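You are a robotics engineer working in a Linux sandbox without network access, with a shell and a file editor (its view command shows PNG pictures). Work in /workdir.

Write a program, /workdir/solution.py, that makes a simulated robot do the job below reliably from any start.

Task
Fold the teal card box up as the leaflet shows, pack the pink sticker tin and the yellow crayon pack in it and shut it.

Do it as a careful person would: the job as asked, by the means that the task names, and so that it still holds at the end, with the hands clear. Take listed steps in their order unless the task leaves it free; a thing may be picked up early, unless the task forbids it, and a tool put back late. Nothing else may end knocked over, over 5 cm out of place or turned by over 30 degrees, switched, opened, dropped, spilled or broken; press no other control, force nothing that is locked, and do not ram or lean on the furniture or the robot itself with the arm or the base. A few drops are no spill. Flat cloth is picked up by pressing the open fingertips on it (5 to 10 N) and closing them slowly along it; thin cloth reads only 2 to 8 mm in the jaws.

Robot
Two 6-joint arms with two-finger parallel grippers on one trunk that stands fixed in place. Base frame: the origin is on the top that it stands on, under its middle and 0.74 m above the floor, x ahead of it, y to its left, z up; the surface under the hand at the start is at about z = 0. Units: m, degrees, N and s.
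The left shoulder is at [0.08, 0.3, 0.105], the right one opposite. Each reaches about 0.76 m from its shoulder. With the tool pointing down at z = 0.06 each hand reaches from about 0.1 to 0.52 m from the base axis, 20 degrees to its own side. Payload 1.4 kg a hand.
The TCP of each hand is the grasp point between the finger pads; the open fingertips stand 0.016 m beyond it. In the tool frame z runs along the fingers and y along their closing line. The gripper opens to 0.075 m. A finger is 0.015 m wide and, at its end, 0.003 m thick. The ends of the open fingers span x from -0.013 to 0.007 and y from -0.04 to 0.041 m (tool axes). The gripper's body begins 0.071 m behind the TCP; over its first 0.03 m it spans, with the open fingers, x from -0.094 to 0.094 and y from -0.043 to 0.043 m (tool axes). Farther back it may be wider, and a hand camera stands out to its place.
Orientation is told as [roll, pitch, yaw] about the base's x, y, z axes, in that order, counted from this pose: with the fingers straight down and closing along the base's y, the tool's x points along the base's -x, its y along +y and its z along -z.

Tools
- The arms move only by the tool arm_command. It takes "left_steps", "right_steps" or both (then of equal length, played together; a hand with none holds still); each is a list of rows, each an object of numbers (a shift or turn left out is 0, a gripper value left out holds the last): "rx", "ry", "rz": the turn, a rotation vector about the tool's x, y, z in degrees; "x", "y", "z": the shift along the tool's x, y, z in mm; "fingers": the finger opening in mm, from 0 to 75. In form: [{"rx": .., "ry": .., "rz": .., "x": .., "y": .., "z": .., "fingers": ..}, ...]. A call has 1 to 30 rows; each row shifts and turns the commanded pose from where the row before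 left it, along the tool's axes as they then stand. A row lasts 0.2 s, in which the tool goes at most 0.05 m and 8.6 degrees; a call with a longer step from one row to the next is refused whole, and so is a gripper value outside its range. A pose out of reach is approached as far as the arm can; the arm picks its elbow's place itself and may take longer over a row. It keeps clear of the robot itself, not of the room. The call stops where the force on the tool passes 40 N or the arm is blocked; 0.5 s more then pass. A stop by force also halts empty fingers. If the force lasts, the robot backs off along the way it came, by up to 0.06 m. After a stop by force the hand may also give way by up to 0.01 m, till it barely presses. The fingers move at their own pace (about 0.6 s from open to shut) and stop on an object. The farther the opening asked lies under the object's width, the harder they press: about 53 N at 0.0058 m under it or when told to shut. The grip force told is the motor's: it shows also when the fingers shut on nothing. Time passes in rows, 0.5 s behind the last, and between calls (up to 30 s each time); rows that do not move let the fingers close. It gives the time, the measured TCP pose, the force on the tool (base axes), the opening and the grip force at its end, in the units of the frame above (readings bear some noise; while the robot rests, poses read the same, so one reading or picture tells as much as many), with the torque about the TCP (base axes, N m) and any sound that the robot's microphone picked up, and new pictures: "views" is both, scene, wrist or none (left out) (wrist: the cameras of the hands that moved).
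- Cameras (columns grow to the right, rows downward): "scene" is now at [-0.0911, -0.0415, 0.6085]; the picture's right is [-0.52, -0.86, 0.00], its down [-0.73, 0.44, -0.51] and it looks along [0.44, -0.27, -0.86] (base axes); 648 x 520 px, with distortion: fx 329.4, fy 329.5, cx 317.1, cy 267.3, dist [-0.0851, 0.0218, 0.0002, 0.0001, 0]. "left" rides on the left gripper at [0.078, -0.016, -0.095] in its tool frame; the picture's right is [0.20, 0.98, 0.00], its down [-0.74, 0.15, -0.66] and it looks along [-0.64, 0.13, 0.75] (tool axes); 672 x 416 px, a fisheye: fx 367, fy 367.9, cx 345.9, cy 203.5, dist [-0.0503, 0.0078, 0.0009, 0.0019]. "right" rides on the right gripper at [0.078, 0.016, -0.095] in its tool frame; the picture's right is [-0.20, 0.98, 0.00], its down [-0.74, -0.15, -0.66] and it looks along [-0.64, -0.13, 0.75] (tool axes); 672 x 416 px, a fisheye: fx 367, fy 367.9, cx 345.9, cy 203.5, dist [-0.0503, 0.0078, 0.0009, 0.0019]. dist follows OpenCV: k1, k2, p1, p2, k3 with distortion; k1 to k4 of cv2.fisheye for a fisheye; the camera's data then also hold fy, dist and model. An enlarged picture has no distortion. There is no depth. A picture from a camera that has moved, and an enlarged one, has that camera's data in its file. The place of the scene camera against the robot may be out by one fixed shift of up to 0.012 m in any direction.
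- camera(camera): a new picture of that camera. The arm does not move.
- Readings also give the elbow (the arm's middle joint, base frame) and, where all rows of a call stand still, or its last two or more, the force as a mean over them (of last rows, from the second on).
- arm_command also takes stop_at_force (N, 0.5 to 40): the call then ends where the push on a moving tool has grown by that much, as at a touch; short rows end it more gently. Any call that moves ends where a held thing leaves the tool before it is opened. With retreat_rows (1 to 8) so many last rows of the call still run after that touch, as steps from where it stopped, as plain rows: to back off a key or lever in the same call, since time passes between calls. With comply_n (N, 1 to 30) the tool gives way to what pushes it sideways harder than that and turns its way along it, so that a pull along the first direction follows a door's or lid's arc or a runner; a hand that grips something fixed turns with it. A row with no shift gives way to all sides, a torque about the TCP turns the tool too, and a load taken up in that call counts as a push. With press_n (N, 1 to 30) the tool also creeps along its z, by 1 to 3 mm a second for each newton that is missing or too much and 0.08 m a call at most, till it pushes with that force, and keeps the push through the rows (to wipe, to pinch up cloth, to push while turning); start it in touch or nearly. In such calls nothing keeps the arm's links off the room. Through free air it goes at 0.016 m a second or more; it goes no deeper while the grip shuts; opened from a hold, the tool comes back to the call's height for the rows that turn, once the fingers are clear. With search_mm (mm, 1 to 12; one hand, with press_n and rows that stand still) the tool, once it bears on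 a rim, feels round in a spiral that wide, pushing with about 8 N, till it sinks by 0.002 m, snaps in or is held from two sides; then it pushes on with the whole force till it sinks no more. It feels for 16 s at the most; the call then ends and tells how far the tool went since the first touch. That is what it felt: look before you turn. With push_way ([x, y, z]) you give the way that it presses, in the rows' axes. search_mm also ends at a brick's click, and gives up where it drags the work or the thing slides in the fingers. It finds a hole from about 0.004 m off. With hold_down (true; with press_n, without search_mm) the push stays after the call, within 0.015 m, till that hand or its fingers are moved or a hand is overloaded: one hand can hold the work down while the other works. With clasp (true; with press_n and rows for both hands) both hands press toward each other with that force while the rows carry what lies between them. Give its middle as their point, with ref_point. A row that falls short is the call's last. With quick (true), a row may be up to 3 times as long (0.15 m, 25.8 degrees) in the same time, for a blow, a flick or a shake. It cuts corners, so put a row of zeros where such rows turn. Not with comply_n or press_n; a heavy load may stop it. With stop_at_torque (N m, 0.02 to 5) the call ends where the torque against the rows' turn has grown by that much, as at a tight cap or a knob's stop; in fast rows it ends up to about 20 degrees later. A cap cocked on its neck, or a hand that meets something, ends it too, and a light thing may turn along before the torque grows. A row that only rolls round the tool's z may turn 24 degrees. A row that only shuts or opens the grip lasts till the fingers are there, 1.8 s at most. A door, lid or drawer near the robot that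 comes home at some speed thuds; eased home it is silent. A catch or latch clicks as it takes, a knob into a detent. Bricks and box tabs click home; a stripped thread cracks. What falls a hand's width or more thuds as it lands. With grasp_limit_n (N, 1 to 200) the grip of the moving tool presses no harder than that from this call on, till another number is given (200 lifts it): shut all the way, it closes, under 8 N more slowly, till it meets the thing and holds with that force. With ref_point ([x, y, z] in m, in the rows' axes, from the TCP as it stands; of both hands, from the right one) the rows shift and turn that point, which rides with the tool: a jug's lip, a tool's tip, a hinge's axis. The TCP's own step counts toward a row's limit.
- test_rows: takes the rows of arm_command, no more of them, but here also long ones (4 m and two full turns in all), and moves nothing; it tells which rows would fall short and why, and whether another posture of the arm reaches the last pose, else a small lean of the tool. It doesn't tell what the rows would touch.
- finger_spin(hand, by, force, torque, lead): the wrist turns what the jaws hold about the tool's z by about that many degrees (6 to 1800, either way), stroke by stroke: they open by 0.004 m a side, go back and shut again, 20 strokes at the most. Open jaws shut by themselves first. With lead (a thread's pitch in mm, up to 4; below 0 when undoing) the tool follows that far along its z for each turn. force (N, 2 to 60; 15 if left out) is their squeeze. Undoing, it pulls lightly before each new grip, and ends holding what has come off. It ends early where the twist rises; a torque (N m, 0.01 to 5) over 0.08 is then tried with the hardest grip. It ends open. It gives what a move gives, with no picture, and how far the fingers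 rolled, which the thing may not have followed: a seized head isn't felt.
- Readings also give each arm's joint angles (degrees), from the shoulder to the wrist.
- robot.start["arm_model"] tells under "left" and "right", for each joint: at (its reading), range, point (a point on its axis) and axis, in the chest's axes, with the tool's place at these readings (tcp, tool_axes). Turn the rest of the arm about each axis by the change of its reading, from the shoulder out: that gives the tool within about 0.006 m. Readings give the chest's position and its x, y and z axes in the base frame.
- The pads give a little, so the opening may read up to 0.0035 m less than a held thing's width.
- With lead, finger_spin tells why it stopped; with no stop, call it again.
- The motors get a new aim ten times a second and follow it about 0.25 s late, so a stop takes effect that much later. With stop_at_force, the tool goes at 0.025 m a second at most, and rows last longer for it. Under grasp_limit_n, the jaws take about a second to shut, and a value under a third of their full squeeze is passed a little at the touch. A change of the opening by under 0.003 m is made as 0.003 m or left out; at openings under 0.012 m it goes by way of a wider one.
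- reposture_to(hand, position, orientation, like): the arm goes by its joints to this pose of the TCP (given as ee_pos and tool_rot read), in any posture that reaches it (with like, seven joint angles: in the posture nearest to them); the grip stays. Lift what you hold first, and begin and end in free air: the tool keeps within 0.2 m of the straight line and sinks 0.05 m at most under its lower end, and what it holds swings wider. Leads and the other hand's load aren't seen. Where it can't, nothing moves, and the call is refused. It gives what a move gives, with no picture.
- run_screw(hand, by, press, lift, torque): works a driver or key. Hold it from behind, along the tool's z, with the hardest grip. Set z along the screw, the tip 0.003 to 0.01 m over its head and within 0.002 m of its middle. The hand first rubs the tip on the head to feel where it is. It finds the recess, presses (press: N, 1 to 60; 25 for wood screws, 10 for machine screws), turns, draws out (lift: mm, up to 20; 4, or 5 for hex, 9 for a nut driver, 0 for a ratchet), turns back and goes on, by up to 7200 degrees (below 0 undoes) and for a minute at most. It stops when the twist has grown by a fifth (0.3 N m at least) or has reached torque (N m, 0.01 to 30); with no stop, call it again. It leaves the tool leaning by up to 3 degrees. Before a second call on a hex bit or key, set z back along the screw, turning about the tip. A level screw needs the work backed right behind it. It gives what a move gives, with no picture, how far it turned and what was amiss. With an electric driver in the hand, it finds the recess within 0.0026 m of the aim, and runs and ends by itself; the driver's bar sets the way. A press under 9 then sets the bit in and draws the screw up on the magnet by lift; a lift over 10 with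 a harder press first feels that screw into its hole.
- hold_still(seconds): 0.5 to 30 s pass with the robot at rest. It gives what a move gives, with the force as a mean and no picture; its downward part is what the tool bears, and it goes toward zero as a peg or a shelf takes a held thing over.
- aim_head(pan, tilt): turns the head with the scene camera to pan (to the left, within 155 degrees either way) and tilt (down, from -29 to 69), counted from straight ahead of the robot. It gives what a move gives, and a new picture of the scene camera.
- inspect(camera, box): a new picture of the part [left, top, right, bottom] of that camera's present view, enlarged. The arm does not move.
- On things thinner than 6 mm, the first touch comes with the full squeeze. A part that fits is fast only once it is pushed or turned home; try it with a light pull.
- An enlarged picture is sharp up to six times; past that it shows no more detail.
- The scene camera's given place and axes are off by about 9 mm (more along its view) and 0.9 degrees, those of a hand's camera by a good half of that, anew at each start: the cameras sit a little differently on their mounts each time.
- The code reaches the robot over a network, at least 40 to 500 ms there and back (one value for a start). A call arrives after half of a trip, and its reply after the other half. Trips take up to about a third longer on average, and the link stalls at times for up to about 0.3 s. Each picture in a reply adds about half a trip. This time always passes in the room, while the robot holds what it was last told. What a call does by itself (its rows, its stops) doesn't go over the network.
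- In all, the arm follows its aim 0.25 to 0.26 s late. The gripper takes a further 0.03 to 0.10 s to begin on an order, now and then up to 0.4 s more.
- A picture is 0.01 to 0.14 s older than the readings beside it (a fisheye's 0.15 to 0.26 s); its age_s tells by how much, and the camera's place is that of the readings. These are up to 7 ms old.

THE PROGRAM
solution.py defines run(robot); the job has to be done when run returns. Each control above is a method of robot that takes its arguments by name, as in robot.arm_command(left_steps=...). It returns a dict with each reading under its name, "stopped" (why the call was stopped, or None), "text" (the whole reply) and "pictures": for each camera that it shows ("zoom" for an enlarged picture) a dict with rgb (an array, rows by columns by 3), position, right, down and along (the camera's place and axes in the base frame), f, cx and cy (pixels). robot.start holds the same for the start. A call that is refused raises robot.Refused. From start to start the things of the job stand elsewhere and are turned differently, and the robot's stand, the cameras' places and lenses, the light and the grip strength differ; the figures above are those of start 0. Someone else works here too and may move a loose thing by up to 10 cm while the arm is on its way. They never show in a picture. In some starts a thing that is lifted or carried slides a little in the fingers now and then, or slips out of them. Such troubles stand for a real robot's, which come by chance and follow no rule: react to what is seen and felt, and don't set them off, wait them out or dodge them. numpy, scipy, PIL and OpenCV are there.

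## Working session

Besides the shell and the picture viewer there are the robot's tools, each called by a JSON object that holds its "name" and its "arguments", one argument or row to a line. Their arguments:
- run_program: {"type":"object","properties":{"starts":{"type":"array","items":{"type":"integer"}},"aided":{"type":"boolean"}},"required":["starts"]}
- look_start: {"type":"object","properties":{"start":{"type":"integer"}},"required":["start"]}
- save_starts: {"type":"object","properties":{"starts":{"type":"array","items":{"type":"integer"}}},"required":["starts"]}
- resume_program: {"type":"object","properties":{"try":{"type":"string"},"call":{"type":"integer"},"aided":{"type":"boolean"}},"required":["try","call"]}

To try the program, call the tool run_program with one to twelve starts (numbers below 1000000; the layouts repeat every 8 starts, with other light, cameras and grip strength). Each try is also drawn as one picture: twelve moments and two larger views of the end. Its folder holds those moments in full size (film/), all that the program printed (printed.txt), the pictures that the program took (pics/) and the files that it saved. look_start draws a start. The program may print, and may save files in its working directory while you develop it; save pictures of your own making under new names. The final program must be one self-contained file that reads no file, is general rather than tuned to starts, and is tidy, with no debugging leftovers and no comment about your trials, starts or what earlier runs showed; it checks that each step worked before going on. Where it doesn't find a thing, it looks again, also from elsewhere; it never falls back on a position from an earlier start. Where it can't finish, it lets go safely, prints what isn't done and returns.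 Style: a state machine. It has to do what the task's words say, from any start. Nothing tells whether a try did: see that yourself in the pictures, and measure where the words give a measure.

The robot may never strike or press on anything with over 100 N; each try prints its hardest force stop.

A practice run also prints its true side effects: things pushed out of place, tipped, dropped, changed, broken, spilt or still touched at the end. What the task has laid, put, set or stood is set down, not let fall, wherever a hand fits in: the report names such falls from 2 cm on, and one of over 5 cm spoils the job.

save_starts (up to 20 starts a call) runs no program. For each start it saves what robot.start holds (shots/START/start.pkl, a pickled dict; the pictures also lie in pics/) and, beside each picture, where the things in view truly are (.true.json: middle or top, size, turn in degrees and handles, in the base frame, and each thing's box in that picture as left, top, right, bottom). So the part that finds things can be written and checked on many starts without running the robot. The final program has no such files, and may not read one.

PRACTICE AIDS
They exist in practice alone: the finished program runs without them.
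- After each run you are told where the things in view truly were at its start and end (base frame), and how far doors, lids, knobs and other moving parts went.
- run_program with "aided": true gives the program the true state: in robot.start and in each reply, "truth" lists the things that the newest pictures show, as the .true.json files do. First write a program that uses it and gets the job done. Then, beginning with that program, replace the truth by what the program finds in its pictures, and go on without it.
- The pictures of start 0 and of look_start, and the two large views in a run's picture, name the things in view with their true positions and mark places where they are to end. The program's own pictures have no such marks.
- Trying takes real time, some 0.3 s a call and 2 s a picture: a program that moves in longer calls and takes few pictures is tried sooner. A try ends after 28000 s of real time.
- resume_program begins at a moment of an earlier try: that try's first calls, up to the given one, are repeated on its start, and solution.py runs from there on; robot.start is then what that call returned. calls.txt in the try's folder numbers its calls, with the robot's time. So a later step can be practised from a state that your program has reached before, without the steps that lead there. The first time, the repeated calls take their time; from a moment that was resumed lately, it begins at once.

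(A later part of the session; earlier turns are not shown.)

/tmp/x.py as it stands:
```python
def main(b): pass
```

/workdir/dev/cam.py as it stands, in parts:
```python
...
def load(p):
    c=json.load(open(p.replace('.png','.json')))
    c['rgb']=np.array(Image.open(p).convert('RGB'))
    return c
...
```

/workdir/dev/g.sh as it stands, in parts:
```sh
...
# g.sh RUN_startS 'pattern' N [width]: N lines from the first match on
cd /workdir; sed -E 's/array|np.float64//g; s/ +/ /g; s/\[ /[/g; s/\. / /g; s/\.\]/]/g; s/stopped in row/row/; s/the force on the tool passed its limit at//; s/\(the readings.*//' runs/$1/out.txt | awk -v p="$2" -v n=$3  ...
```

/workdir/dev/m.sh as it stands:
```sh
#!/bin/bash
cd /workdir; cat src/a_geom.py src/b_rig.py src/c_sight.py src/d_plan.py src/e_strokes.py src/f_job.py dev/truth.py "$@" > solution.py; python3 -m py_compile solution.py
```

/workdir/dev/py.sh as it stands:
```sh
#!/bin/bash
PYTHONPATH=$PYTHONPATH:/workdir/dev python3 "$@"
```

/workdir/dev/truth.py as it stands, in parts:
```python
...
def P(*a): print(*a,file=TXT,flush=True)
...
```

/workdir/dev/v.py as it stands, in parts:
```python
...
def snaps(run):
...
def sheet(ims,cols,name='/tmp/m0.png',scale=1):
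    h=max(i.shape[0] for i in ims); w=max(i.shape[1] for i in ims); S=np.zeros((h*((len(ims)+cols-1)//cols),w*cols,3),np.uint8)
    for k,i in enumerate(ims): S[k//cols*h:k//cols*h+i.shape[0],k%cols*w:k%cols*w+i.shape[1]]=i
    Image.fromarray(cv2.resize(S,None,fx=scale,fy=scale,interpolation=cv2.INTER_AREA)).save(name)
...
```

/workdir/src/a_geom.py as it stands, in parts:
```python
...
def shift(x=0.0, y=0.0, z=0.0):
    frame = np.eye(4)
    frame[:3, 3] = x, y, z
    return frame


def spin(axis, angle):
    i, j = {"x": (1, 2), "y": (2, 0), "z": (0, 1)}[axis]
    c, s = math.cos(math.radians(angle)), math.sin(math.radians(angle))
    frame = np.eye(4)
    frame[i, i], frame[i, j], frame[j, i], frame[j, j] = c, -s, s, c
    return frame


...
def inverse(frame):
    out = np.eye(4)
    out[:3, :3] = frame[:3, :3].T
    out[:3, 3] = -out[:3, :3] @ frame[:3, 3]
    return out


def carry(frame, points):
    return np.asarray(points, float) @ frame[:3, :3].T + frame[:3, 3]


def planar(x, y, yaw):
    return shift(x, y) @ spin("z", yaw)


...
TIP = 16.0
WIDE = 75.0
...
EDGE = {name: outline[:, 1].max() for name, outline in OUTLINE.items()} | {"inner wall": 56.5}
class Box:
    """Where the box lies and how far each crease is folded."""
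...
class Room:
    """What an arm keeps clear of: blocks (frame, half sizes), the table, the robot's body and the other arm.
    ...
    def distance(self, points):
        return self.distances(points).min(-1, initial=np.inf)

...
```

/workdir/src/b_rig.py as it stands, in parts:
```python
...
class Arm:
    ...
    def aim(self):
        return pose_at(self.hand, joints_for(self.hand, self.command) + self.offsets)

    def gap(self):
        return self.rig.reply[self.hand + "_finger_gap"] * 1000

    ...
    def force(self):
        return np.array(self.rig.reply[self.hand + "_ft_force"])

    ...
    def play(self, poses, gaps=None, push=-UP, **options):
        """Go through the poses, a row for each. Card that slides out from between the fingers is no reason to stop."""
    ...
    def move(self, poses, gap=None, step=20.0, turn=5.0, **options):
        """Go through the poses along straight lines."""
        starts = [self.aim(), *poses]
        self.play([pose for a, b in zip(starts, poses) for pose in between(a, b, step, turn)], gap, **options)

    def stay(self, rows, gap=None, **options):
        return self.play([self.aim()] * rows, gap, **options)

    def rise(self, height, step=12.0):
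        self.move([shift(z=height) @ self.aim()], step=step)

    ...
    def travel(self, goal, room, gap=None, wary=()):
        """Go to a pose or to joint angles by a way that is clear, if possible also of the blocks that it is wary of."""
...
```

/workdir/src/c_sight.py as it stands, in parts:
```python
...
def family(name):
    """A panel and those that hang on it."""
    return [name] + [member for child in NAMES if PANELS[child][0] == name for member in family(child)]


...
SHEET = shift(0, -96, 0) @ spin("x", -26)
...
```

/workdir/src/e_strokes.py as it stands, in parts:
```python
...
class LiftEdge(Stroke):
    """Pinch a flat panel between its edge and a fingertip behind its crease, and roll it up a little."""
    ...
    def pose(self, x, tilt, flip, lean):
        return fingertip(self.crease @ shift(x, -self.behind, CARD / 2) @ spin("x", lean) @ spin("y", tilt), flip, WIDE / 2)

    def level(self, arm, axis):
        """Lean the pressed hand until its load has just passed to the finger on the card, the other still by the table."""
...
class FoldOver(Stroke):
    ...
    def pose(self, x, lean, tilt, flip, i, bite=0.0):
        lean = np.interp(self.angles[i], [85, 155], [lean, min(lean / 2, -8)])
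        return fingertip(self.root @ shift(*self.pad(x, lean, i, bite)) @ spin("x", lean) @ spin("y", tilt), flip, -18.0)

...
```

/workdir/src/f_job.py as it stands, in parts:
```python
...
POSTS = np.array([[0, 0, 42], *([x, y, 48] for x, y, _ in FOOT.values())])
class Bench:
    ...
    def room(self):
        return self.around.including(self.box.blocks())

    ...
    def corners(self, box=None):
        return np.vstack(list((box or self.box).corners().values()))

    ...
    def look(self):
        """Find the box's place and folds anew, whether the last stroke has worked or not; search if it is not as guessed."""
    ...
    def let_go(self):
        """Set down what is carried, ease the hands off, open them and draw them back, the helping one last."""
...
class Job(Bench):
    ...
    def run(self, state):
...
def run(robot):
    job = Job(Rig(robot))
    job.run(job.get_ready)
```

{"name": "resume_program", "arguments": {
  "try": "086_start45",
  "call": 150,
  "aided": true
}}

```text
start 45: the program ran to its end; ended at 485 s after 53 calls; force stops 1, the hardest at 49 N; side effects: none; picture: runs/087_start45/film.png
truly, at the start (base frame, m): teal card box middle [0.184, -0.14, 0.002], turned -8.0 degrees; pink sticker tin middle [0.042, -0.456, 0.009], turned -19.0 degrees; teal card box inside top [0.184, -0.138, 0.003], turned -8.0 degrees; yellow crayon pack middle [0.234, -0.498, 0.008], turned -28.0 degrees; teal card box lid flap middle [0.231, 0.174, 0.002], turned to 0.0 degrees (shut 90.0, open 0.0); teal card box inner wall middle [0.159, -0.313, 0.002], turned to -0.0 degrees (shut 90.0, open 0.0); teal card box right lid wing middle [0.325, 0.062, 0.002], turned to 0.0 degrees (shut 90.0, open 0.0); teal card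 box wall top middle [0.163, -0.281, 0.002], turned to -0.0 degrees (shut 90.0, open 0.0); teal card box lid middle [0.216, 0.074, 0.002], turned to 0.0 degrees (shut 90.0, open 0.0); teal card box front wall middle [0.168, -0.249, 0.002], turned to -0.0 degrees (shut 90.0, open 0.0); teal card box right front ear middle [0.288, -0.264, 0.002], turned to -0.0 degrees (shut 90.0, open 0.0); teal card box left front ear middle [0.049, -0.228, 0.002], turned to -0.0 degrees (shut 90.0, open 0.0); teal card box left lid wing middle [0.108, 0.094, 0.002], turned to 0.0 degrees (shut 90.0, open 0.0); teal card box right back ear middle [0.319, -0.051, 0.002], turned to 0.0 degrees (shut 90.0, open 0.0); card box leaflet middle [0.527, -0.08, 0.133], turned -83.0 degrees; teal card box back wall middle [0.2, -0.03, 0.002], turned to -0.0 degrees (shut 90.0, open 0.0)
truly, at the end (base frame, m): teal card box middle [0.232, -0.006, 0.002], turned 40.0 degrees; pink sticker tin middle [0.042, -0.487, 0.009], turned -18.0 degrees; teal card box inside top [0.231, -0.005, 0.003], turned 40.0 degrees; yellow crayon pack middle [0.234, -0.498, 0.008], turned -28.0 degrees; teal card box right lid wing middle [0.176, 0.233, 0.002], turned to 0.1 degrees (shut 90.0, open 0.0); teal card box right back ear middle [0.242, 0.141, 0.03], turned to -11.6 degrees (shut 90.0, open 0.0); teal card box left front ear middle [0.208, -0.166, 0.008], turned to 0.0 degrees (shut 90.0, open 0.0); teal card box inner wall middle [0.343, -0.141, 0.002], turned to -0.0 degrees (shut 90.0, open 0.0); teal card box wall top middle [0.323, -0.117, 0.002], turned to -0.0 degrees (shut 90.0, open 0.0); teal card box lid middle [0.094, 0.16, 0.002], turned to 0.0 degrees (shut 90.0, open 0.0); teal card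 box lid flap middle [0.03, 0.238, 0.002], turned to 0.0 degrees (shut 90.0, open 0.0); teal card box front wall middle [0.302, -0.092, 0.002], turned to 0.0 degrees (shut 90.0, open 0.0); teal card box right side middle [0.305, 0.054, 0.03], turned to 82.4 degrees (shut 90.0, open 0.0); teal card box back wall middle [0.161, 0.079, 0.002], turned to -0.0 degrees (shut 90.0, open 0.0); teal card box left side middle [0.139, -0.083, 0.008], turned to 12.9 degrees (shut 90.0, open 0.0); card box leaflet middle [0.527, -0.08, 0.133], turned -83.0 degrees
truly, parts that move: teal card box lid flap turns from 90 (shut) to 0 (open) degrees: 0 at the start, 0 to 0 on the way, 0 at the end; teal card box inner wall turns from 90 (shut) to 0 (open) degrees: -0 at the start, -0 to -0 on the way, -0 at the end; teal card box right lid wing turns from 90 (shut) to 0 (open) degrees: 0 at the start, 0 to 0.1 on the way, 0.1 at the end; teal card box wall top turns from 90 (shut) to 0 (open) degrees: -0 at the start, -0.1 to -0 on the way, -0 at the end; teal card box lid turns from 90 (shut) to 0 (open) degrees: 0 at the start, -0.1 to 0 on the way, 0 at the end; teal card box front wall turns from 90 (shut) to 0 (open) degrees: -0 at the start, -0 to 0.2 on the way, 0 at the end; teal card box right front ear turns from 90 (shut) to 0 (open) degrees: -0 at the start, -29.7 to -0 on the way, -11.6 at the end; teal card box left front ear turns from 90 (shut) to 0 (open) degrees: -0 at the start, -0 to -0 on the way, 0 at the end
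```

```bash
cd /workdir; sed -E 's/array|np.float64//g; s/ +/ /g; s/\[ /[/g' runs/087_start45/out.txt | cut -c1-170
```

```text
 at [224. -16. 37.] err [8.3 1.6 0.5] | rs=83 ls=10 rfe=-12 rbe=-12 | STATE 151 5m
 pinch l tip [-13.1 30. -0.4] lag [1.9 0.3 -0. ] F [-0.7 1.5 21.2] gap 63.8 box 221 -18 37 0 
 0 in [-2.1 1. ] out [61.4 2.7] gap 63.5 grip 12.1 F [2.8 23.6] fold 14 tilt 0 [0.221, -0.018, 0.002]
 1 in [-2.1 1. ] out [60.8 7.7] gap 63.2 grip 11.1 F [1.3 23.6] fold 19 tilt 0 [0.221, -0.018, 0.002]
 2 in [-1.9 1.3] out [60.1 12.5] gap 62.9 grip 8.6 F [0.6 21.6] fold 24 tilt 0 [0.221, -0.018, 0.002]
 3 in [0.1 1.3] out [58.7 16.8] gap 60.6 grip 5.1 F [-0. 18.] fold 28 tilt 0 [0.222, -0.017, 0.002]
 4 in [-1. 1.6] out [56.4 21.1] gap 60.6 grip 5.1 F [0.2 17.7] fold 31 tilt 0 [0.222, -0.017, 0.002]
 5 in [-0.1 1.8] out [55.8 25.8] gap 60.9 grip 6.5 F [-0.9 20.4] fold 32 tilt 0 [0.222, -0.017, 0.002]
 6 in [3.7 2. ] out [51.7 27.8] gap 54.5 grip 0.0 F [-1.9 14.9] fold 12 tilt 0 [0.223, -0.015, 0.002]
 7 in [3.5 2.4] out [49.3 31.8] gap 54.5 grip 0.2 F [-0.8 13.1] fold 12 tilt 0 [0.223, -0.015, 0.002]
 8 in [1.9 2.6] out [45.5 35.3] gap 54.5 grip 0.0 F [-0.7 9.7] fold 12 tilt 0 [0.223, -0.015, 0.002]
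 9 in [-0.3 3. ] out [40.7 39. ] gap 54.5 grip 0.0 F [1.2 6.1] fold 12 tilt 0 [0.224, -0.015, 0.002]
 10 in [-0.4 3.1] out [38. 41.7] gap 54.5 grip 0.1 F [1.9 5.2] fold 12 tilt 0 [0.224, -0.015, 0.002]
 11 in [-0.5 3.3] out [34.9 44.7] gap 54.5 grip 0.0 F [0.5 6.6] fold 12 tilt 0 [0.224, -0.015, 0.002]
 roll l tip [-14.8 17.2 24. ] lag [0.2 8.3 0.3] F [-2.8 0.5 6.6] gap 54.5 box 224 -15 38 0 ls=12
STOPPED call 171 [[55.6, 34.9, 0.0, 92.0, 48.7, 34.7, 9.1], [-0.2, -1.9, 4.9]] ['do:1408', 'step:2626']
left arm: row 1 (row 1: the arm can't take that pose from this posture; short by 0.0 m and 4.0 degrees)
 look 369 0.99 at [228. -9. 39.] err [8.2 0.9 0.4] | | STATE 179 6m
 pinch r tip [-17. 26.6 1.3] lag [-2. -3. 0.] F [2.9 4.2 17.8] gap 64.1 box 227 -11 39 0 
 0 in [-5.3 2.1] out [58.4 5. ] gap 63.8 grip 13.0 F [3.9 19.9] fold 17 tilt 0 [0.227, -0.011, 0.002]
 1 in [-4.9 2.5] out [58.2 9.9] gap 63.5 grip 11.6 F [3.2 16.6] fold 21 tilt 0 [0.227, -0.011, 0.002]
 2 in [-4.4 2.9] out [57.4 14.5] gap 62.9 grip 9.3 F [2.7 13.9] fold 26 tilt 0 [0.227, -0.011, 0.002]
 3 in [-2.3 3.6] out [56.5 19.4] gap 60.9 grip 6.4 F [1.3 12. ] fold 31 tilt 0 [0.227, -0.011, 0.002]
 4 in [-2.1 3.7] out [55.6 24.1] gap 61.2 grip 7.8 F [2.3 12.6] fold 33 tilt 0 [0.227, -0.011, 0.002]
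 5 in [-0.7 4.3] out [54.6 29. ] gap 60.6 grip 5.0 F [1.7 10.8] fold 31 tilt 0 [0.227, -0.011, 0.002]
 6 in [1.2 4.8] out [51.8 32. ] gap 57.4 grip 0.1 F [0.4 9.6] fold 13 tilt 0 [0.228, -0.01, 0.002]
 7 in [2.2 5.6] out [47.8 34.9] gap 54.2 grip 0.2 F [0.7 4.6] fold 13 tilt 0 [0.228, -0.01, 0.002]
 8 in [1.6 6.3] out [44.9 38.7] gap 54.2 grip 0.1 F [3.3 2.9] fold 13 tilt 0 [0.228, -0.01, 0.002]
 9 in [0.2 6.2] out [43.5 38.8] gap 54.2 grip 0.0 F [0.2 2.3] fold 13 tilt 0 [0.229, -0.009, 0.002]
 10 in [-1. 6.3] out [42.4 38.7] gap 54.2 grip 0.1 F [-2.2 0.8] fold 13 tilt 0 [0.23, -0.008, 0.002]
 11 in [-1.2 5.9] out [42. 38.6] gap 54.2 grip 0.1 F [-0.1 3.8] fold 13 tilt 0 [0.23, -0.008, 0.002]
 roll r tip [-17.8 20.4 22.3] lag [-2.9 9.3 1.7] F [1.4 -0.1 3.8] gap 54.2 box 230 -8 39 0 
 look 370 0.99 at [232. -6. 40.] err [7.8 1. 0.3] | | STATE 203 6m
END cpu 2 s
```

```bash
cd /workdir; cat > dev/le.py <<'EOF'
# le.py RUN N "list of (name,hand,flip,x,roll,dict(options))"
import sys,base64,subprocess
src='STATE=%r\nCASES=%s\n'%(base64.b64encode(open('/workdir/runs/%s/state_%s.pkl'%(sys.argv[1],sys.argv[2]),'rb').read()).decode(),sys.argv[3])+'''
def lift(self,job,arm,x,flip,roll,grip=14,push=22,under=8,press=True,back=11,hump=0,by=2,first=14):
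    tilt=0; landing, pivot = job.box.place @ self.pose(x, tilt, flip, self.DIP), job.box.place @ self.crease; F=inverse(pivot.copy())
    arm.travel(shift(z=35) @ landing, job.room(), WIDE)
    arm.move([shift(z=20) @ landing, shift(z=5) @ landing])
    arm.stay(7, press_n=self.PUSH)
    self.level(arm, pivot[:3, 0])
    arm.stay(4, 0, press_n=self.PUSH, grasp_limit_n=first)
    def tell(i):
        s=arm; r=s.rig.reply; N=F@s.pose(); t=TRUTH['teal card box']
        tips=sorted([carry(N,[0,w*s.gap()/2,TIP])[1:] for w in (1,-1)],key=lambda p:p[0])
        P('   ',i,'in',tips[0],'gap %.1f'%s.gap(),'grip %.1f'%r[s.hand+'_gripper_force'],'F',(F[:3,:3]@s.force())[1:],'fold %.0f'%TRUTH['teal card box '+self.name]['now'],t['tilt'],[int(1000*c) for c in t['centre'][:2]])
    tell(0)
    pivot[:3, 3] = carry(arm.aim(), [0, -flip * arm.gap() / 2, TIP])
    angles = np.arange(4, roll - self.DIP + 1, 4)
    path=[pivot @ shift(0, -min((angle / 12) ** 2, back), np.interp(angle, [0, 14, 36], [0, hump, 0])) @ spin("x", angle) @ inverse(pivot) @ arm.aim() for angle in angles]
    dz=0
    for i in range(0,len(path),by):
        arm.play([shift(z=dz)@p for p in path[i:i+by]], EDGE[self.name]-under, grasp_limit_n=grip, **(dict(press_n=push) if press else {})); tell(angles[i:i+by][-1])
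        if press: dz=(arm.aim()-path[i:i+by][-1])[2,3]
    with contextlib.suppress(Hitch): arm.stay(2, WIDE, grasp_limit_n=200)
    arm.rise(35); P('REST',TRUTH['teal card box '+self.name]['now'])
def main(b):
    for name,hand,flip,x,roll,opt in CASES:
        P(name,hand,flip,x,roll,opt); st=LiftEdge(b.box,name,(x,)); arm=b.rig.arms[hand]; b.working=arm; b.hoped=b.box
        try: lift(st,b,arm,x,flip,roll,**opt)
        except Hitch as h: P(h); b.let_go()
        if len(CASES)>1: b.look()
'''
open('/tmp/x_le2.py','w').write(src); subprocess.run(['/workdir/dev/m.sh','/tmp/x_le2.py'])
EOF
cat > dev/lo.sh <<'EOF'
#!/bin/bash
cd /workdir; d=$(ls -dt runs/*_start* | head -${1:-1} | tac); for x in $d; do sed -E 's/array|np.float64//g; s/ +/ /g; s/\[ /[/g' $x/out.txt | grep -v "^END\|^ at \[" | cut -c1-${2:-150}; done
EOF
chmod +x dev/lo.sh; python3 dev/le.py 086_start45 150 "[('left side','left',-1,-15,45,dict(press=False,hump=1))]"
```

```text
(no output)
```

{"name": "resume_program", "arguments": {
  "try": "086_start45",
  "call": 150,
  "aided": true
}}

```text
start 45: the program ran to its end; ended at 426 s after 17 calls; force stops 0; side effects: none; picture: runs/088_start45/film.png
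truly, at the start (base frame, m): teal card box middle [0.184, -0.14, 0.002], turned -8.0 degrees; pink sticker tin middle [0.042, -0.456, 0.009], turned -19.0 degrees; teal card box inside top [0.184, -0.138, 0.003], turned -8.0 degrees; yellow crayon pack middle [0.234, -0.498, 0.008], turned -28.0 degrees; teal card box lid flap middle [0.231, 0.174, 0.002], turned to 0.0 degrees (shut 90.0, open 0.0); teal card box inner wall middle [0.159, -0.313, 0.002], turned to -0.0 degrees (shut 90.0, open 0.0); teal card box right lid wing middle [0.325, 0.062, 0.002], turned to 0.0 degrees (shut 90.0, open 0.0); teal card box wall top middle [0.163, -0.281, 0.002], turned to -0.0 degrees (shut 90.0, open 0.0); teal card box lid middle [0.216, 0.074, 0.002], turned to 0.0 degrees (shut 90.0, open 0.0); teal card box front wall middle [0.168, -0.249, 0.002], turned to -0.0 degrees (shut 90.0, open 0.0); teal card box right front ear middle [0.288, -0.264, 0.002], turned to -0.0 degrees (shut 90.0, open 0.0); teal card box left front ear middle [0.049, -0.228, 0.002], turned to -0.0 degrees (shut 90.0, open 0.0); teal card box left lid wing middle [0.108, 0.094, 0.002], turned to 0.0 degrees (shut 90.0, open 0.0); teal card box right back ear middle [0.319, -0.051, 0.002], turned to 0.0 degrees (shut 90.0, open 0.0); card box leaflet middle [0.527, -0.08, 0.133], turned -83.0 degrees; teal card box back wall middle [0.2, -0.03, 0.002], turned to -0.0 degrees (shut 90.0, open 0.0)
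truly, at the end (base frame, m): teal card box middle [0.221, -0.017, 0.002], turned 37.0 degrees; pink sticker tin middle [0.042, -0.487, 0.009], turned -18.0 degrees; teal card box inside top [0.22, -0.016, 0.003], turned 37.0 degrees; yellow crayon pack middle [0.234, -0.498, 0.008], turned -28.0 degrees; teal card box left side middle [0.125, -0.09, 0.007], turned to 11.7 degrees (shut 90.0, open 0.0); teal card box left front ear middle [0.19, -0.175, 0.007], turned to 0.0 degrees (shut 90.0, open 0.0); teal card box left back ear middle [0.06, -0.004, 0.007], turned to -0.7 degrees (shut 90.0, open 0.0); teal card box front wall middle [0.287, -0.105, 0.002], turned to 0.0 degrees (shut 90.0, open 0.0); teal card box wall top middle [0.307, -0.131, 0.002], turned to -0.0 degrees (shut 90.0, open 0.0); teal card box back wall middle [0.154, 0.071, 0.002], turned to -0.0 degrees (shut 90.0, open 0.0); teal card box right side middle [0.296, 0.04, 0.03], turned to 82.7 degrees (shut 90.0, open 0.0); teal card box inner wall middle [0.326, -0.157, 0.002], turned to 0.0 degrees (shut 90.0, open 0.0); teal card box right front ear middle [0.366, -0.041, 0.03], turned to -11.7 degrees (shut 90.0, open 0.0); teal card box right back ear middle [0.236, 0.129, 0.03], turned to -11.6 degrees (shut 90.0, open 0.0); teal card box left lid wing middle [0.001, 0.092, 0.002], turned to 0.3 degrees (shut 90.0, open 0.0); teal card box lid middle [0.09, 0.155, 0.002], turned to 0.0 degrees (shut 90.0, open 0.0)
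truly, parts that move: teal card box lid flap turns from 90 (shut) to 0 (open) degrees: 0 at the start, 0 to 0 on the way, 0 at the end; teal card box inner wall turns from 90 (shut) to 0 (open) degrees: -0 at the start, -0 to -0 on the way, 0 at the end; teal card box right lid wing turns from 90 (shut) to 0 (open) degrees: 0 at the start, 0 to 0.1 on the way, 0.1 at the end; teal card box wall top turns from 90 (shut) to 0 (open) degrees: -0 at the start, -0 to -0 on the way, -0 at the end; teal card box lid turns from 90 (shut) to 0 (open) degrees: 0 at the start, -0.1 to 0 on the way, 0 at the end; teal card box front wall turns from 90 (shut) to 0 (open) degrees: -0 at the start, -0 to -0 on the way, 0 at the end; teal card box right front ear turns from 90 (shut) to 0 (open) degrees: -0 at the start, -11.7 to -0 on the way, -11.7 at the end; teal card box left front ear turns from 90 (shut) to 0 (open) degrees: -0 at the start, -0 to -0 on the way, 0 at the end
```

```bash
cd /workdir; dev/lo.sh
```

```text
left side left -1 -15 45 {'press': False, 'hump': 1}
 0 in [-1.2 0.2] gap 63.2 grip 9.8 F [0.7 22.9] fold 10 0 [221, -18]
 8.0 in [-1.7 0.4] gap 62.6 grip 15.4 F [0.9 22.2] fold 19 0 [221, -18]
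 16.0 in [-0.2 0.3] gap 61.8 grip 10.6 F [0.3 22.3] fold 29 0 [221, -18]
 24.0 in [-2. 0.3] gap 62.1 grip 12.4 F [0.5 21.7] fold 34 0 [221, -18]
 32.0 in [3. 0.9] gap 50.5 grip 0.0 F [-3.4 16.4] fold 12 0 [219, -19]
 40.0 in [1.8 1.3] gap 50.5 grip 0.1 F [-0.4 10.4] fold 12 0 [219, -19]
 48.0 in [0.1 1.8] gap 50.8 grip 0.0 F [1.1 6.5] fold 12 0 [219, -19]
STOPPED call 166 [[55.7, 35.4, 0.0, 91.3, 49.2, 35.1, 9.4], [1.6, -0.3, 5.2]] ['main:2649', 'lift:2644']
REST 11.7
```

```bash
cd /workdir; python3 dev/le.py 086_start45 150 "[('left side','left',-1,-15,45,dict(press=True,grip=22,push=28,by=1))]"
```

```text
(no output)
```

{"name": "resume_program", "arguments": {
  "try": "086_start45",
  "call": 150,
  "aided": true
}}

```text
start 45: the program ran to its end; ended at 433 s after 23 calls; force stops 0; side effects: none; picture: runs/089_start45/film.png
truly, at the start (base frame, m): teal card box middle [0.184, -0.14, 0.002], turned -8.0 degrees; pink sticker tin middle [0.042, -0.456, 0.009], turned -19.0 degrees; teal card box inside top [0.184, -0.138, 0.003], turned -8.0 degrees; yellow crayon pack middle [0.234, -0.498, 0.008], turned -28.0 degrees; teal card box lid flap middle [0.231, 0.174, 0.002], turned to 0.0 degrees (shut 90.0, open 0.0); teal card box inner wall middle [0.159, -0.313, 0.002], turned to -0.0 degrees (shut 90.0, open 0.0); teal card box right lid wing middle [0.325, 0.062, 0.002], turned to 0.0 degrees (shut 90.0, open 0.0); teal card box wall top middle [0.163, -0.281, 0.002], turned to -0.0 degrees (shut 90.0, open 0.0); teal card box lid middle [0.216, 0.074, 0.002], turned to 0.0 degrees (shut 90.0, open 0.0); teal card box front wall middle [0.168, -0.249, 0.002], turned to -0.0 degrees (shut 90.0, open 0.0); teal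 card box right front ear middle [0.288, -0.264, 0.002], turned to -0.0 degrees (shut 90.0, open 0.0); teal card box left front ear middle [0.049, -0.228, 0.002], turned to -0.0 degrees (shut 90.0, open 0.0); teal card box left lid wing middle [0.108, 0.094, 0.002], turned to 0.0 degrees (shut 90.0, open 0.0); teal card box right back ear middle [0.319, -0.051, 0.002], turned to 0.0 degrees (shut 90.0, open 0.0); card box leaflet middle [0.527, -0.08, 0.133], turned -83.0 degrees; teal card box back wall middle [0.2, -0.03, 0.002], turned to -0.0 degrees (shut 90.0, open 0.0)
truly, at the end (base frame, m): teal card box middle [0.229, -0.008, 0.002], turned 39.0 degrees; pink sticker tin middle [0.042, -0.487, 0.009], turned -18.0 degrees; teal card box inside top [0.228, -0.007, 0.003], turned 39.0 degrees; yellow crayon pack middle [0.234, -0.498, 0.008], turned -28.0 degrees; teal card box left side middle [0.135, -0.083, 0.007], turned to 11.6 degrees (shut 90.0, open 0.0); teal card box left front ear middle [0.203, -0.167, 0.007], turned to 0.0 degrees (shut 90.0, open 0.0); teal card box left back ear middle [0.068, 0.0, 0.007], turned to -0.5 degrees (shut 90.0, open 0.0); teal card box front wall middle [0.298, -0.094, 0.002], turned to 0.0 degrees (shut 90.0, open 0.0); teal card box back wall middle [0.159, 0.078, 0.002], turned to -0.0 degrees (shut 90.0, open 0.0); teal card box wall top middle [0.319, -0.119, 0.002], turned to -0.0 degrees (shut 90.0, open 0.0); teal card box inner wall middle [0.339, -0.144, 0.002], turned to 0.0 degrees (shut 90.0, open 0.0); teal card box right side middle [0.303, 0.052, 0.03], turned to 82.6 degrees (shut 90.0, open 0.0); teal card box right front ear middle [0.375, -0.027, 0.03], turned to -11.6 degrees (shut 90.0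, open 0.0); teal card box right back ear middle [0.24, 0.139, 0.03], turned to -11.6 degrees (shut 90.0, open 0.0); teal card box left lid wing middle [0.005, 0.094, 0.002], turned to 0.3 degrees (shut 90.0, open 0.0); teal card box lid middle [0.092, 0.16, 0.002], turned to 0.0 degrees (shut 90.0, open 0.0)
truly, parts that move: teal card box lid flap turns from 90 (shut) to 0 (open) degrees: 0 at the start, 0 to 0 on the way, 0 at the end; teal card box inner wall turns from 90 (shut) to 0 (open) degrees: -0 at the start, -0 to -0 on the way, 0 at the end; teal card box right lid wing turns from 90 (shut) to 0 (open) degrees: 0 at the start, 0 to 0.1 on the way, 0.1 at the end; teal card box wall top turns from 90 (shut) to 0 (open) degrees: -0 at the start, -0 to -0 on the way, -0 at the end; teal card box lid turns from 90 (shut) to 0 (open) degrees: 0 at the start, -0.2 to 0 on the way, 0 at the end; teal card box front wall turns from 90 (shut) to 0 (open) degrees: -0 at the start, -0 to -0 on the way, 0 at the end; teal card box right front ear turns from 90 (shut) to 0 (open) degrees: -0 at the start, -11.7 to -0 on the way, -11.6 at the end; teal card box left front ear turns from 90 (shut) to 0 (open) degrees: -0 at the start, -0 to -0 on the way, 0 at the end
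```

```bash
cd /workdir; dev/lo.sh
```

```text
left side left -1 -15 45 {'press': True, 'grip': 22, 'push': 28, 'by': 1}
 0 in [-1.7 0.2] gap 63.2 grip 9.2 F [1. 23.2] fold 10 0 [221, -18]
 4.0 in [-2.1 -0.8] gap 62.6 grip 18.2 F [1.1 23.1] fold 14 0 [221, -18]
 8.0 in [-1.7 -1.7] gap 62.3 grip 17.0 F [0.9 26.4] fold 19 0 [221, -18]
 12.0 in [-1.6 -1.8] gap 62.1 grip 17.3 F [0. 28.7] fold 24 0 [221, -18]
 16.0 in [3.6 -2. ] gap 57.4 grip 12.4 F [-2. 27.4] fold 29 0 [221, -18]
 20.0 in [5.4 -1.8] gap 55.1 grip 17.2 F [-0.9 28. ] fold 32 0 [221, -18]
 24.0 in [4.2 -1.8] gap 55.1 grip 18.3 F [1.2 27.8] fold 35 0 [221, -18]
 28.0 in [6.1 -1.7] gap 54.8 grip 17.5 F [-2. 24.9] fold 36 0 [221, -18]
stopped in row 1 (left hand): the held thing left the tool; the commanded pose is now the measured one
 32.0 in [11.4 3.8] gap 51.6 grip 0.0 F [-0.1 3. ] fold 12 0 [219, -18]
 36.0 in [-0.9 2. ] gap 51.6 grip 0.0 F [2.2 4.9] fold 12 0 [224, -14]
 40.0 in [-0.2 1.3] gap 51.3 grip 0.0 F [-0.7 9.4] fold 12 0 [224, -14]
 44.0 in [1.4 0.4] gap 51.3 grip 0.1 F [0.1 11.1] fold 12 0 [224, -14]
 48.0 in [2.1 -0.2] gap 51.0 grip 0.0 F [-3.6 16.1] fold 12 0 [224, -14]
STOPPED call 172 [[55.4, 35.6, 0.0, 92.3, 48.2, 33.1, 9.9], [2.1, -1.2, 8.4]] ['main:2649', 'lift:2644']
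REST 11.6
```

```bash
cd /workdir; for s in 45 42 43; do grep -A9 -- "-- FoldOver .* side" runs/086_start$s/out.txt | grep "over 95\|over 135\|press" | grep "s=" | sed -E 's/ +/ /g; s/\[ /[/g' | cut -c1-150; echo; done; cat > /tmp/a.py <<'EOF'
from v import *
S=snaps('086_start45')
ims=[p['rgb'] for c,p,r,T in S if c=='left' and 150<=r['call']<=156][:1]+[p['rgb'] for c,p,r,T in S if c=='right' and 165<=r['call']<=180][:1]
sheet(ims,2)
EOF
dev/m.sh /tmp/x.py; dev/py.sh /tmp/a.py
```

```text
 over 95 r tip [29.1 -2.9 48.6] lag [-0.9 20. -7.5] F [1.6 5.3 1.7] gap 36.2 box 181 -141 -9 0 rs=73
 over 135 r tip [27.7 -45.9 36.4] lag [-2.3 19.4 -2.1] F [5. 7.4 8.6] gap 36.2 box 181 -141 -9 0 rfe=-5 rbe=-5 rs=138
 over 95 r tip [-2.3 22.8 38.8] lag [-2.3 42.6 -21.9] F [0.1 12.1 -7.2] gap 36.8 box 232 4 43 2 ls=27 lbe=-11
 over 135 r tip [-4.2 -53.4 42.7] lag [-4.2 12.4 -2.6] F [0.3 5.7 2.5] gap 36.0 box 248 17 40 0 ls=105
 press r tip [-6.7 -43.8 3. ] lag [-6.7 22.3 -1.1] F [2.3 9.5 24.9] gap 36.0 box 248 17 40 0 ls=79
 over 95 r tip [13.7 -15.2 58.7] lag [-1.3 3.6 -2.8] F [-1.6 3.3 0. ] gap 35.7 box 246 18 38 0 ls=94
 over 135 r tip [12.9 -44.6 40.8] lag [-2.1 6.7 -2. ] F [-0.5 4.5 3.1] gap 35.7 box 246 18 38 0 ls=135
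 press r tip [12.8 -55.7 21.1] lag [-2.2 7.1 -0.3] F [0. 5.8 25.1] gap 35.7 box 246 18 38 0 lfe=-79 ls=162 lbe=-79

 over 95 l tip [2.1 -5.3 52.8] lag [2.1 15.1 -7.6] F [0.9 6.5 1.1] gap 36.3 box 163 127 11 0 rs=76
 over 135 l tip [2.7 -43.2 41.9] lag [2.7 13.2 -3. ] F [2.1 5.4 2.5] gap 36.1 box 163 127 11 0 rs=128
 press l tip [2.4 -58.9 17.1] lag [2.4 7.7 0.4] F [0.7 2.9 24.9] gap 35.7 box 163 127 11 0 rbe=-78 rs=161 rfe=-78
 over 95 r tip [-3.9 -7.1 52.4] lag [-3.9 12.9 -7.9] F [-1.4 6.5 -0.6] gap 36.3 box 304 57 47 0 ls=80
 over 135 r tip [-4.3 -45.1 39.1] lag [-4.3 9.9 -3.7] F [1.2 1.6 2.4] gap 36.2 box 305 57 47 0 ls=134
 press r tip [-4.4 -56.2 18.4] lag [-4.4 8.9 0.3] F [2.7 7.2 24.8] gap 36.1 box 305 57 47 0 lbe=-79 ls=161 lfe=-79

 over 95 l tip [-14.7 -6.8 54.7] lag [0.3 13.9 -5.7] F [0.9 4.4 0.8] gap 36.0 box 190 115 -8 0 rs=76
 over 135 l tip [-13.5 -45.9 43.5] lag [1.5 7.7 -1.8] F [0.3 5.6 0.4] gap 36.0 box 190 115 -8 0 rs=129
 press l tip [-6.7 -50.2 17.9] lag [8.3 13.6 -0.2] F [-6.4 2.9 21.5] gap 36.0 box 190 115 -8 0 rbe=-42 rs=151 rfe=-42
 over 95 r tip [13.1 -10.8 54.4] lag [-1.9 10.7 -5.4] F [-0.5 4.6 0.9] gap 36.0 box 277 2 39 0 ls=86
 over 135 r tip [13.3 -44.8 41.9] lag [-1.7 8. -2.2] F [-0.2 2.9 2.3] gap 36.0 box 278 2 39 0 ls=130
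 press r tip [13.2 -58.6 18.5] lag [-1.8 5.5 -0.2] F [3.7 6.2 25.2] gap 36.0 box 278 3 39 0 lbe=-79 ls=162 lfe=-79
```

View /tmp/m0.png

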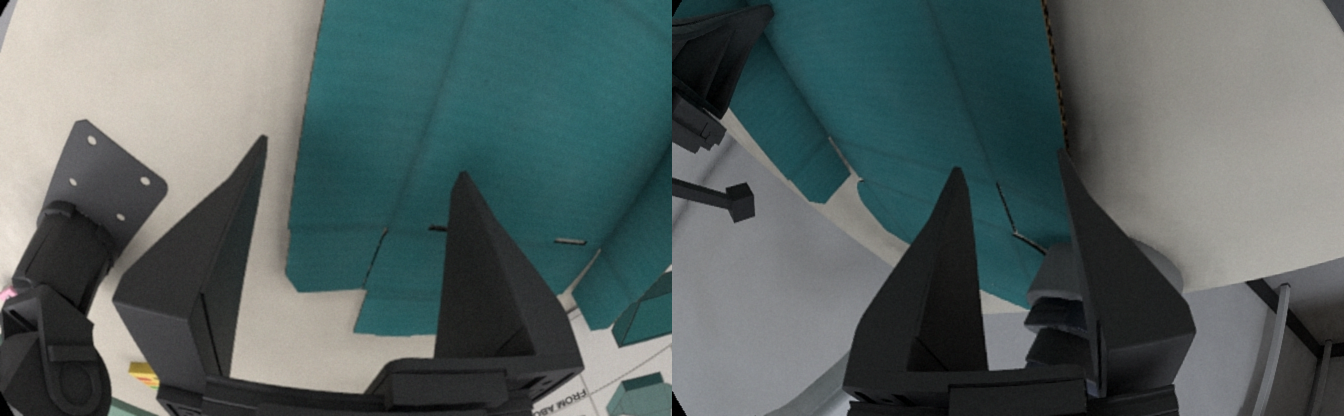

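```bash
cd /workdir; cat > /tmp/a.py <<'EOF'
from v import *
import glob
rows=[]
for f in sorted(glob.glob('/workdir/runs/086_*/out.txt')+glob.glob('/workdir/runs/079_*/out.txt')):
    L=open(f).read().split('\n'); now={}
    for i,l in enumerate(L):
        m=re.match(r'-- LiftEdge (.*?) (-?[\d.]+) (left|right) \((.*?)\)',l)
        if m:
            name=m[1]; ab=''.join(w[0] for w in name.split()); res=None; place=None
            for k in L[i+1:i+12]:
                if ' pinch' in k: place=planar(*map(float,re.search(r'box (\S+) (\S+) (\S+)',k).groups()))
                if 'look' in k:
                    r=re.search(r'\| .*?\b'+ab+r'=(-?\d+)',k); res=int(r[1]) if r else None; break
            before=now.get(name,0); now[name]=before if res is None else res
            if place is None or 'side' not in name: continue
            C=Box(place).corners(); pts=np.vstack([np.linspace(a,b,20) for n in family(name) for a,b in zip(C[n],np.roll(C[n],1,0))])
            d=np.linalg.norm(pts[:,None,:2]-POSTS[:,:2],axis=-1); j=d[:,0].argmin()
            if d.min()<110 and before>=4: rows.append((int(d[:,0].min()),int(d[:,1:].min()),f.split('start')[-1][:2],name[0],before,now[name],pts[j,:2].round()))
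for r in sorted(rows,key=lambda r:r[0]): print(r[0],r[1],'s'+r[2],r[3],'%d>%d'%r[4:6],end=' | ')
EOF
dev/py.sh /tmp/a.py; grep -n "def family" -A4 src/*.py | head
```

```text
29 151 s45 l 8>8 | 29 155 s45 l 8>8 | 30 148 s45 l 8>8 | 30 160 s45 l 8>8 | 30 165 s45 l 8>8 | 31 157 s45 l 8>8 | 31 193 s50 l 9>9 | 32 187 s28 l 9>9 | 32 190 s50 l 9>9 | 32 193 s50 l 9>9 | 33 188 s28 l 9>9 | 33 191 s50 l 9>9 | 34 186 s28 l 9>9 | 35 186 s28 l 5>9 | 37 152 s44 l 8>12 | 40 181 s24 l 5>5 | 40 182 s24 l 5>11 | 43 183 s24 l 11>21 | 43 178 s32 l 9>9 | 45 179 s32 l 9>22 | 60 184 s29 l 4>7 | 60 187 s51 l 8>12 | 61 183 s29 l 7>15 | 61 193 s51 l 12>12 | 64 142 s25 l 6>12 | 66 143 s25 l 12>19 | 67 141 s49 l 6>6 | 68 188 s27 l 10>18 | 69 188 s27 l 6>10 | 69 141 s49 l 6>6 | 72 141 s49 l 6>6 | 74 145 s49 l 6>6 | 76 183 s40 l 8>12 | 76 183 s40 l 12>23 | 78 143 s49 l 6>6 | 84 208 s43 l 8>17 | 95 186 s26 l 6>11 | 97 184 s26 l 11>20 | 99 235 s42 l 6>12 | 103 234 s42 l 12>26 | 105 219 s34 l 8>16 | 126 86 s46 l 7>9 | 135 91 s46 l 9>9 | 283 24 s39 l 8>12 | 294 26 s47 l 9>15 | 294 25 s55 l 10>15 | src/c_sight.py:318:def family(name):
src/c_sight.py-319-    """A panel and those that hang on it."""
src/c_sight.py-320-    return [name] + [member for child in NAMES if PANELS[child][0] == name for member in family(child)]
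src/c_sight.py-321-
src/c_sight.py-322-
```

```bash
cd /workdir; cat > /tmp/a.py <<'EOF'
from v import *
import glob
for f in sorted(glob.glob('/workdir/runs/086_*/out.txt')+glob.glob('/workdir/runs/079_*/out.txt')):
    L=open(f).read().split('\n'); run=f.split('/')[-2]; last=None; st=None; out=[]
    for i,l in enumerate(L):
        if l.startswith('--'): st=(' '.join(l.split()[1:4]),last)
        m=re.search(r'STATE (\d+)',l)
        if m: last=int(m[1])
        if l.startswith('LEAFLET'):
            d=pickle.load(open('/workdir/runs/%s/state_%d.pkl'%(run,st[1]),'rb')); box=Box(*d['box']); lf=d['leaflet']
            C=box.corners(); pts=np.vstack([np.linspace(a,b,20) for n in C for a,b in zip(C[n],np.roll(C[n],1,0))])
            R=Room([(lf @ SHEET @ shift(0, 40, 150), np.array([213.0, 43, 152])),(lf @ shift(0, 50, 125), np.array([213.0, 50, 125]))],None)
            out.append('%s room %d moved %s'%(st[0],R.distance(pts).min(),' '.join(l.split()[2:])))
    if out: print(run[-2:],'; '.join(out))
EOF
dev/py.sh /tmp/a.py
```

```text
29 TurnEar right back room -5 moved [ 7. -2. 0.]
30 TurnEar right back room 13 moved [ 1. -4. 0.]; RollInnerWall inner wall room 17 moved [ 1. -2. -1.]
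34 TuckFlap lid 10.8 room 13 moved [2. 1. 0.]
42 TurnEar left back room 0 moved [4. 4. 2.]
45 FoldOver left side room 5 moved [12. 3. -1.]; TurnEar left back room -14 moved [17. 3. 0.]; LiftEdge inner wall room -16 moved [6. 1. 0.]
47 Carry lid 20.0 room 20 moved [2. 2. 1.]; TurnEar left back room 0 moved [3. 5. 1.]
49 FoldOver left side room -3 moved [2. 1. 1.]
51 TuckFlap lid 6.4 room 94 moved [ 3. 0. -1.]
55 FoldOver left side room 16 moved [2. 2. 1.]
```

```bash
cd /workdir; grep -n -- "-- LiftEdge left side" runs/086_start49/out.txt | head -3; grep -A4 -- "-- LiftEdge left side" runs/086_start49/out.txt | sed -E 's/ +/ /g; s/\[ /[/g' | cut -c1-140 | head -9; ls runs/086_start49/state_1??.pkl | head -8 | tr '\n' ' '
```

```text
41:-- LiftEdge left side 18.8 left (-30, 0, -1, 45) call 116
46:-- LiftEdge left side 16.5 left (-30, 0, -1, 45) call 129
51:-- LiftEdge left side 18.4 left (-30, 0, -1, 45) call 141
-- LiftEdge left side 18.8 left (-30, 0, -1, 45) call 116
 pinch l tip [-28.5 26.6 -0.9] lag [1.4 -3. 0. ] F [-3. 2. 22.] gap 66.0 box 190 111 38 0 
 roll l tip [-28.9 12.3 22.2] lag [1. 4.1 -1.5] F [1. 1.4 4.1] gap 58.5 box 191 113 38 0 ls=6
 look 386 0.98 at [191. 113. 38.] err [11.9 -1.5 -0.6] | ls=6 | STATE 129 4m
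MOVE None 4.4
-- LiftEdge left side 16.5 left (-30, 0, -1, 45) call 129
 pinch l tip [-28.5 29.1 0.2] lag [1.4 -0.5 -0. ] F [-2.1 1. 21.3] gap 64.7 box 189 111 38 0 
 roll l tip [-28.5 12.5 21.9] lag [1.5 3.7 -2.8] F [1.8 1.5 2.3] gap 55.1 box 193 115 39 0 
 look 386 0.97 at [193. 115. 39.] err [11.8 -0.8 -0.4] | | STATE 141 5m
runs/086_start49/state_116.pkl runs/086_start49/state_129.pkl runs/086_start49/state_141.pkl runs/086_start49/state_153.pkl runs/086_start49/state_165.pkl runs/086_start49/state_189.pkl 
```

```bash
cd /workdir; python3 dev/le.py 086_start49 116 "[('left side','left',-1,-30,45,dict(press=False,hump=1,by=2))]"
```

```text
(no output)
```

{"name": "resume_program", "arguments": {
  "try": "086_start49",
  "call": 116,
  "aided": true
}}

```text
start 49: the program ran to its end; ended at 306 s after 16 calls; force stops 0; side effects: none; picture: runs/090_start49/film.png
truly, at the start (base frame, m): teal card box middle [0.189, 0.108, 0.002], turned 38.0 degrees; pink sticker tin middle [0.04, -0.155, 0.009], turned -18.0 degrees; teal card box inside top [0.188, 0.11, 0.003], turned 38.0 degrees; yellow crayon pack middle [0.303, -0.127, 0.008], turned 34.0 degrees; card box leaflet middle [0.497, 0.256, 0.133], turned -96.0 degrees; teal card box right side middle [0.284, 0.183, 0.002], turned to -0.0 degrees (shut 90.0, open 0.0); teal card box right back ear middle [0.217, 0.267, 0.002], turned to 0.0 degrees (shut 90.0, open 0.0); teal card box right front ear middle [0.35, 0.098, 0.002], turned to -0.0 degrees (shut 90.0, open 0.0); teal card box right lid wing middle [0.139, 0.349, 0.002], turned to 0.0 degrees (shut 90.0, open 0.0); teal card box inner wall middle [0.297, -0.029, 0.002], turned to -0.0 degrees (shut 90.0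, open 0.0); teal card box back wall middle [0.12, 0.195, 0.002], turned to -0.0 degrees (shut 90.0, open 0.0); teal card box front wall middle [0.257, 0.021, 0.002], turned to -0.0 degrees (shut 90.0, open 0.0); teal card box wall top middle [0.277, -0.004, 0.002], turned to -0.0 degrees (shut 90.0, open 0.0); teal card box left front ear middle [0.161, -0.051, 0.002], turned to -0.0 degrees (shut 90.0, open 0.0); teal card box lid middle [0.055, 0.278, 0.002], turned to -0.0 degrees (shut 90.0, open 0.0); teal card box left side middle [0.094, 0.034, 0.002], turned to 0.0 degrees (shut 90.0, open 0.0)
truly, at the end (base frame, m): teal card box middle [0.19, 0.111, 0.002], turned 38.0 degrees; pink sticker tin middle [0.028, -0.249, 0.009], turned -26.0 degrees; teal card box inside top [0.189, 0.113, 0.003], turned 38.0 degrees; yellow crayon pack middle [0.307, -0.367, 0.008], turned 33.0 degrees; teal card box left side middle [0.095, 0.037, 0.007], turned to 10.6 degrees (shut 90.0, open 0.0); teal card box left front ear middle [0.161, -0.047, 0.007], turned to 0.1 degrees (shut 90.0, open 0.0); teal card box front wall middle [0.258, 0.024, 0.002], turned to 0.1 degrees (shut 90.0, open 0.0); teal card box left back ear middle [0.029, 0.122, 0.007], turned to 0.1 degrees (shut 90.0, open 0.0); teal card box wall top middle [0.278, -0.001, 0.002], turned to -0.0 degrees (shut 90.0, open 0.0); teal card box back wall middle [0.121, 0.199, 0.002], turned to 0.0 degrees (shut 90.0, open 0.0); teal card box inner wall middle [0.297, -0.026, 0.002], turned to -0.0 degrees (shut 90.0, open 0.0); teal card box right side middle [0.264, 0.17, 0.031], turned to 83.7 degrees (shut 90.0, open 0.0); teal card box right front ear middle [0.341, 0.102, 0.028], turned to -40.2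 degrees (shut 90.0, open 0.0); teal card box right back ear middle [0.217, 0.261, 0.028], turned to -40.2 degrees (shut 90.0, open 0.0); teal card box left lid wing middle [-0.032, 0.217, 0.002], turned to 0.2 degrees (shut 90.0, open 0.0); teal card box lid middle [0.057, 0.282, 0.002], turned to -0.0 degrees (shut 90.0, open 0.0)
truly, parts that move: teal card box right side turns from 90 (shut) to 0 (open) degrees: -0 at the start, -0 to 161.3 on the way, 83.7 at the end; teal card box right back ear turns from 90 (shut) to 0 (open) degrees: 0 at the start, -78.5 to 0.1 on the way, -40.2 at the end; teal card box right front ear turns from 90 (shut) to 0 (open) degrees: -0 at the start, -78.5 to 0.6 on the way, -40.2 at the end; teal card box right lid wing turns from 90 (shut) to 0 (open) degrees: 0 at the start, 0 to 0.1 on the way, 0.1 at the end; teal card box inner wall turns from 90 (shut) to 0 (open) degrees: -0 at the start, -0 to -0 on the way, -0 at the end; teal card box back wall turns from 90 (shut) to 0 (open) degrees: -0 at the start, -0 to 0.1 on the way, 0 at the end; teal card box front wall turns from 90 (shut) to 0 (open) degrees: -0 at the start, -0 to 0.2 on the way, 0.1 at the end; teal card box wall top turns from 90 (shut) to 0 (open) degrees: -0 at the start, -0 to -0 on the way, -0 at the end
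```

```bash
cd /workdir; dev/lo.sh
```

```text
left side left -1 -30 45 {'press': False, 'hump': 1, 'by': 2}
 0 in [-4.2 3.5] gap 65.0 grip 10.9 F [2.3 22.6] fold 0 0 [189, 111]
 8.0 in [-4.2 3.1] gap 64.7 grip 9.9 F [1.9 21.8] fold 9 0 [189, 111]
 16.0 in [2.3 3.8] gap 57.8 grip 6.5 F [0.6 15.3] fold 19 0 [189, 111]
 24.0 in [4.2 3.8] gap 54.7 grip 9.0 F [1.4 10.2] fold 27 0 [189, 111]
stopped in row 2 (left hand): the held thing left the tool; the commanded pose is now the measured one
 32.0 in [4.4 5.2] gap 51.5 grip 0.1 F [0.8 0.5] fold 11 0 [190, 111]
 40.0 in [-10.7 6.8] gap 51.5 grip 0.1 F [0.2 0.3] fold 11 0 [190, 111]
 48.0 in [-11.1 7.4] gap 51.5 grip 0.1 F [1.2 0.4] fold 11 0 [190, 111]
REST 10.6
```

```bash
cd /workdir; python3 dev/le.py 086_start49 116 "[('left side','left',-1,-30,45,dict(press=True,push=24,by=2))]"
```

```text
(no output)
```

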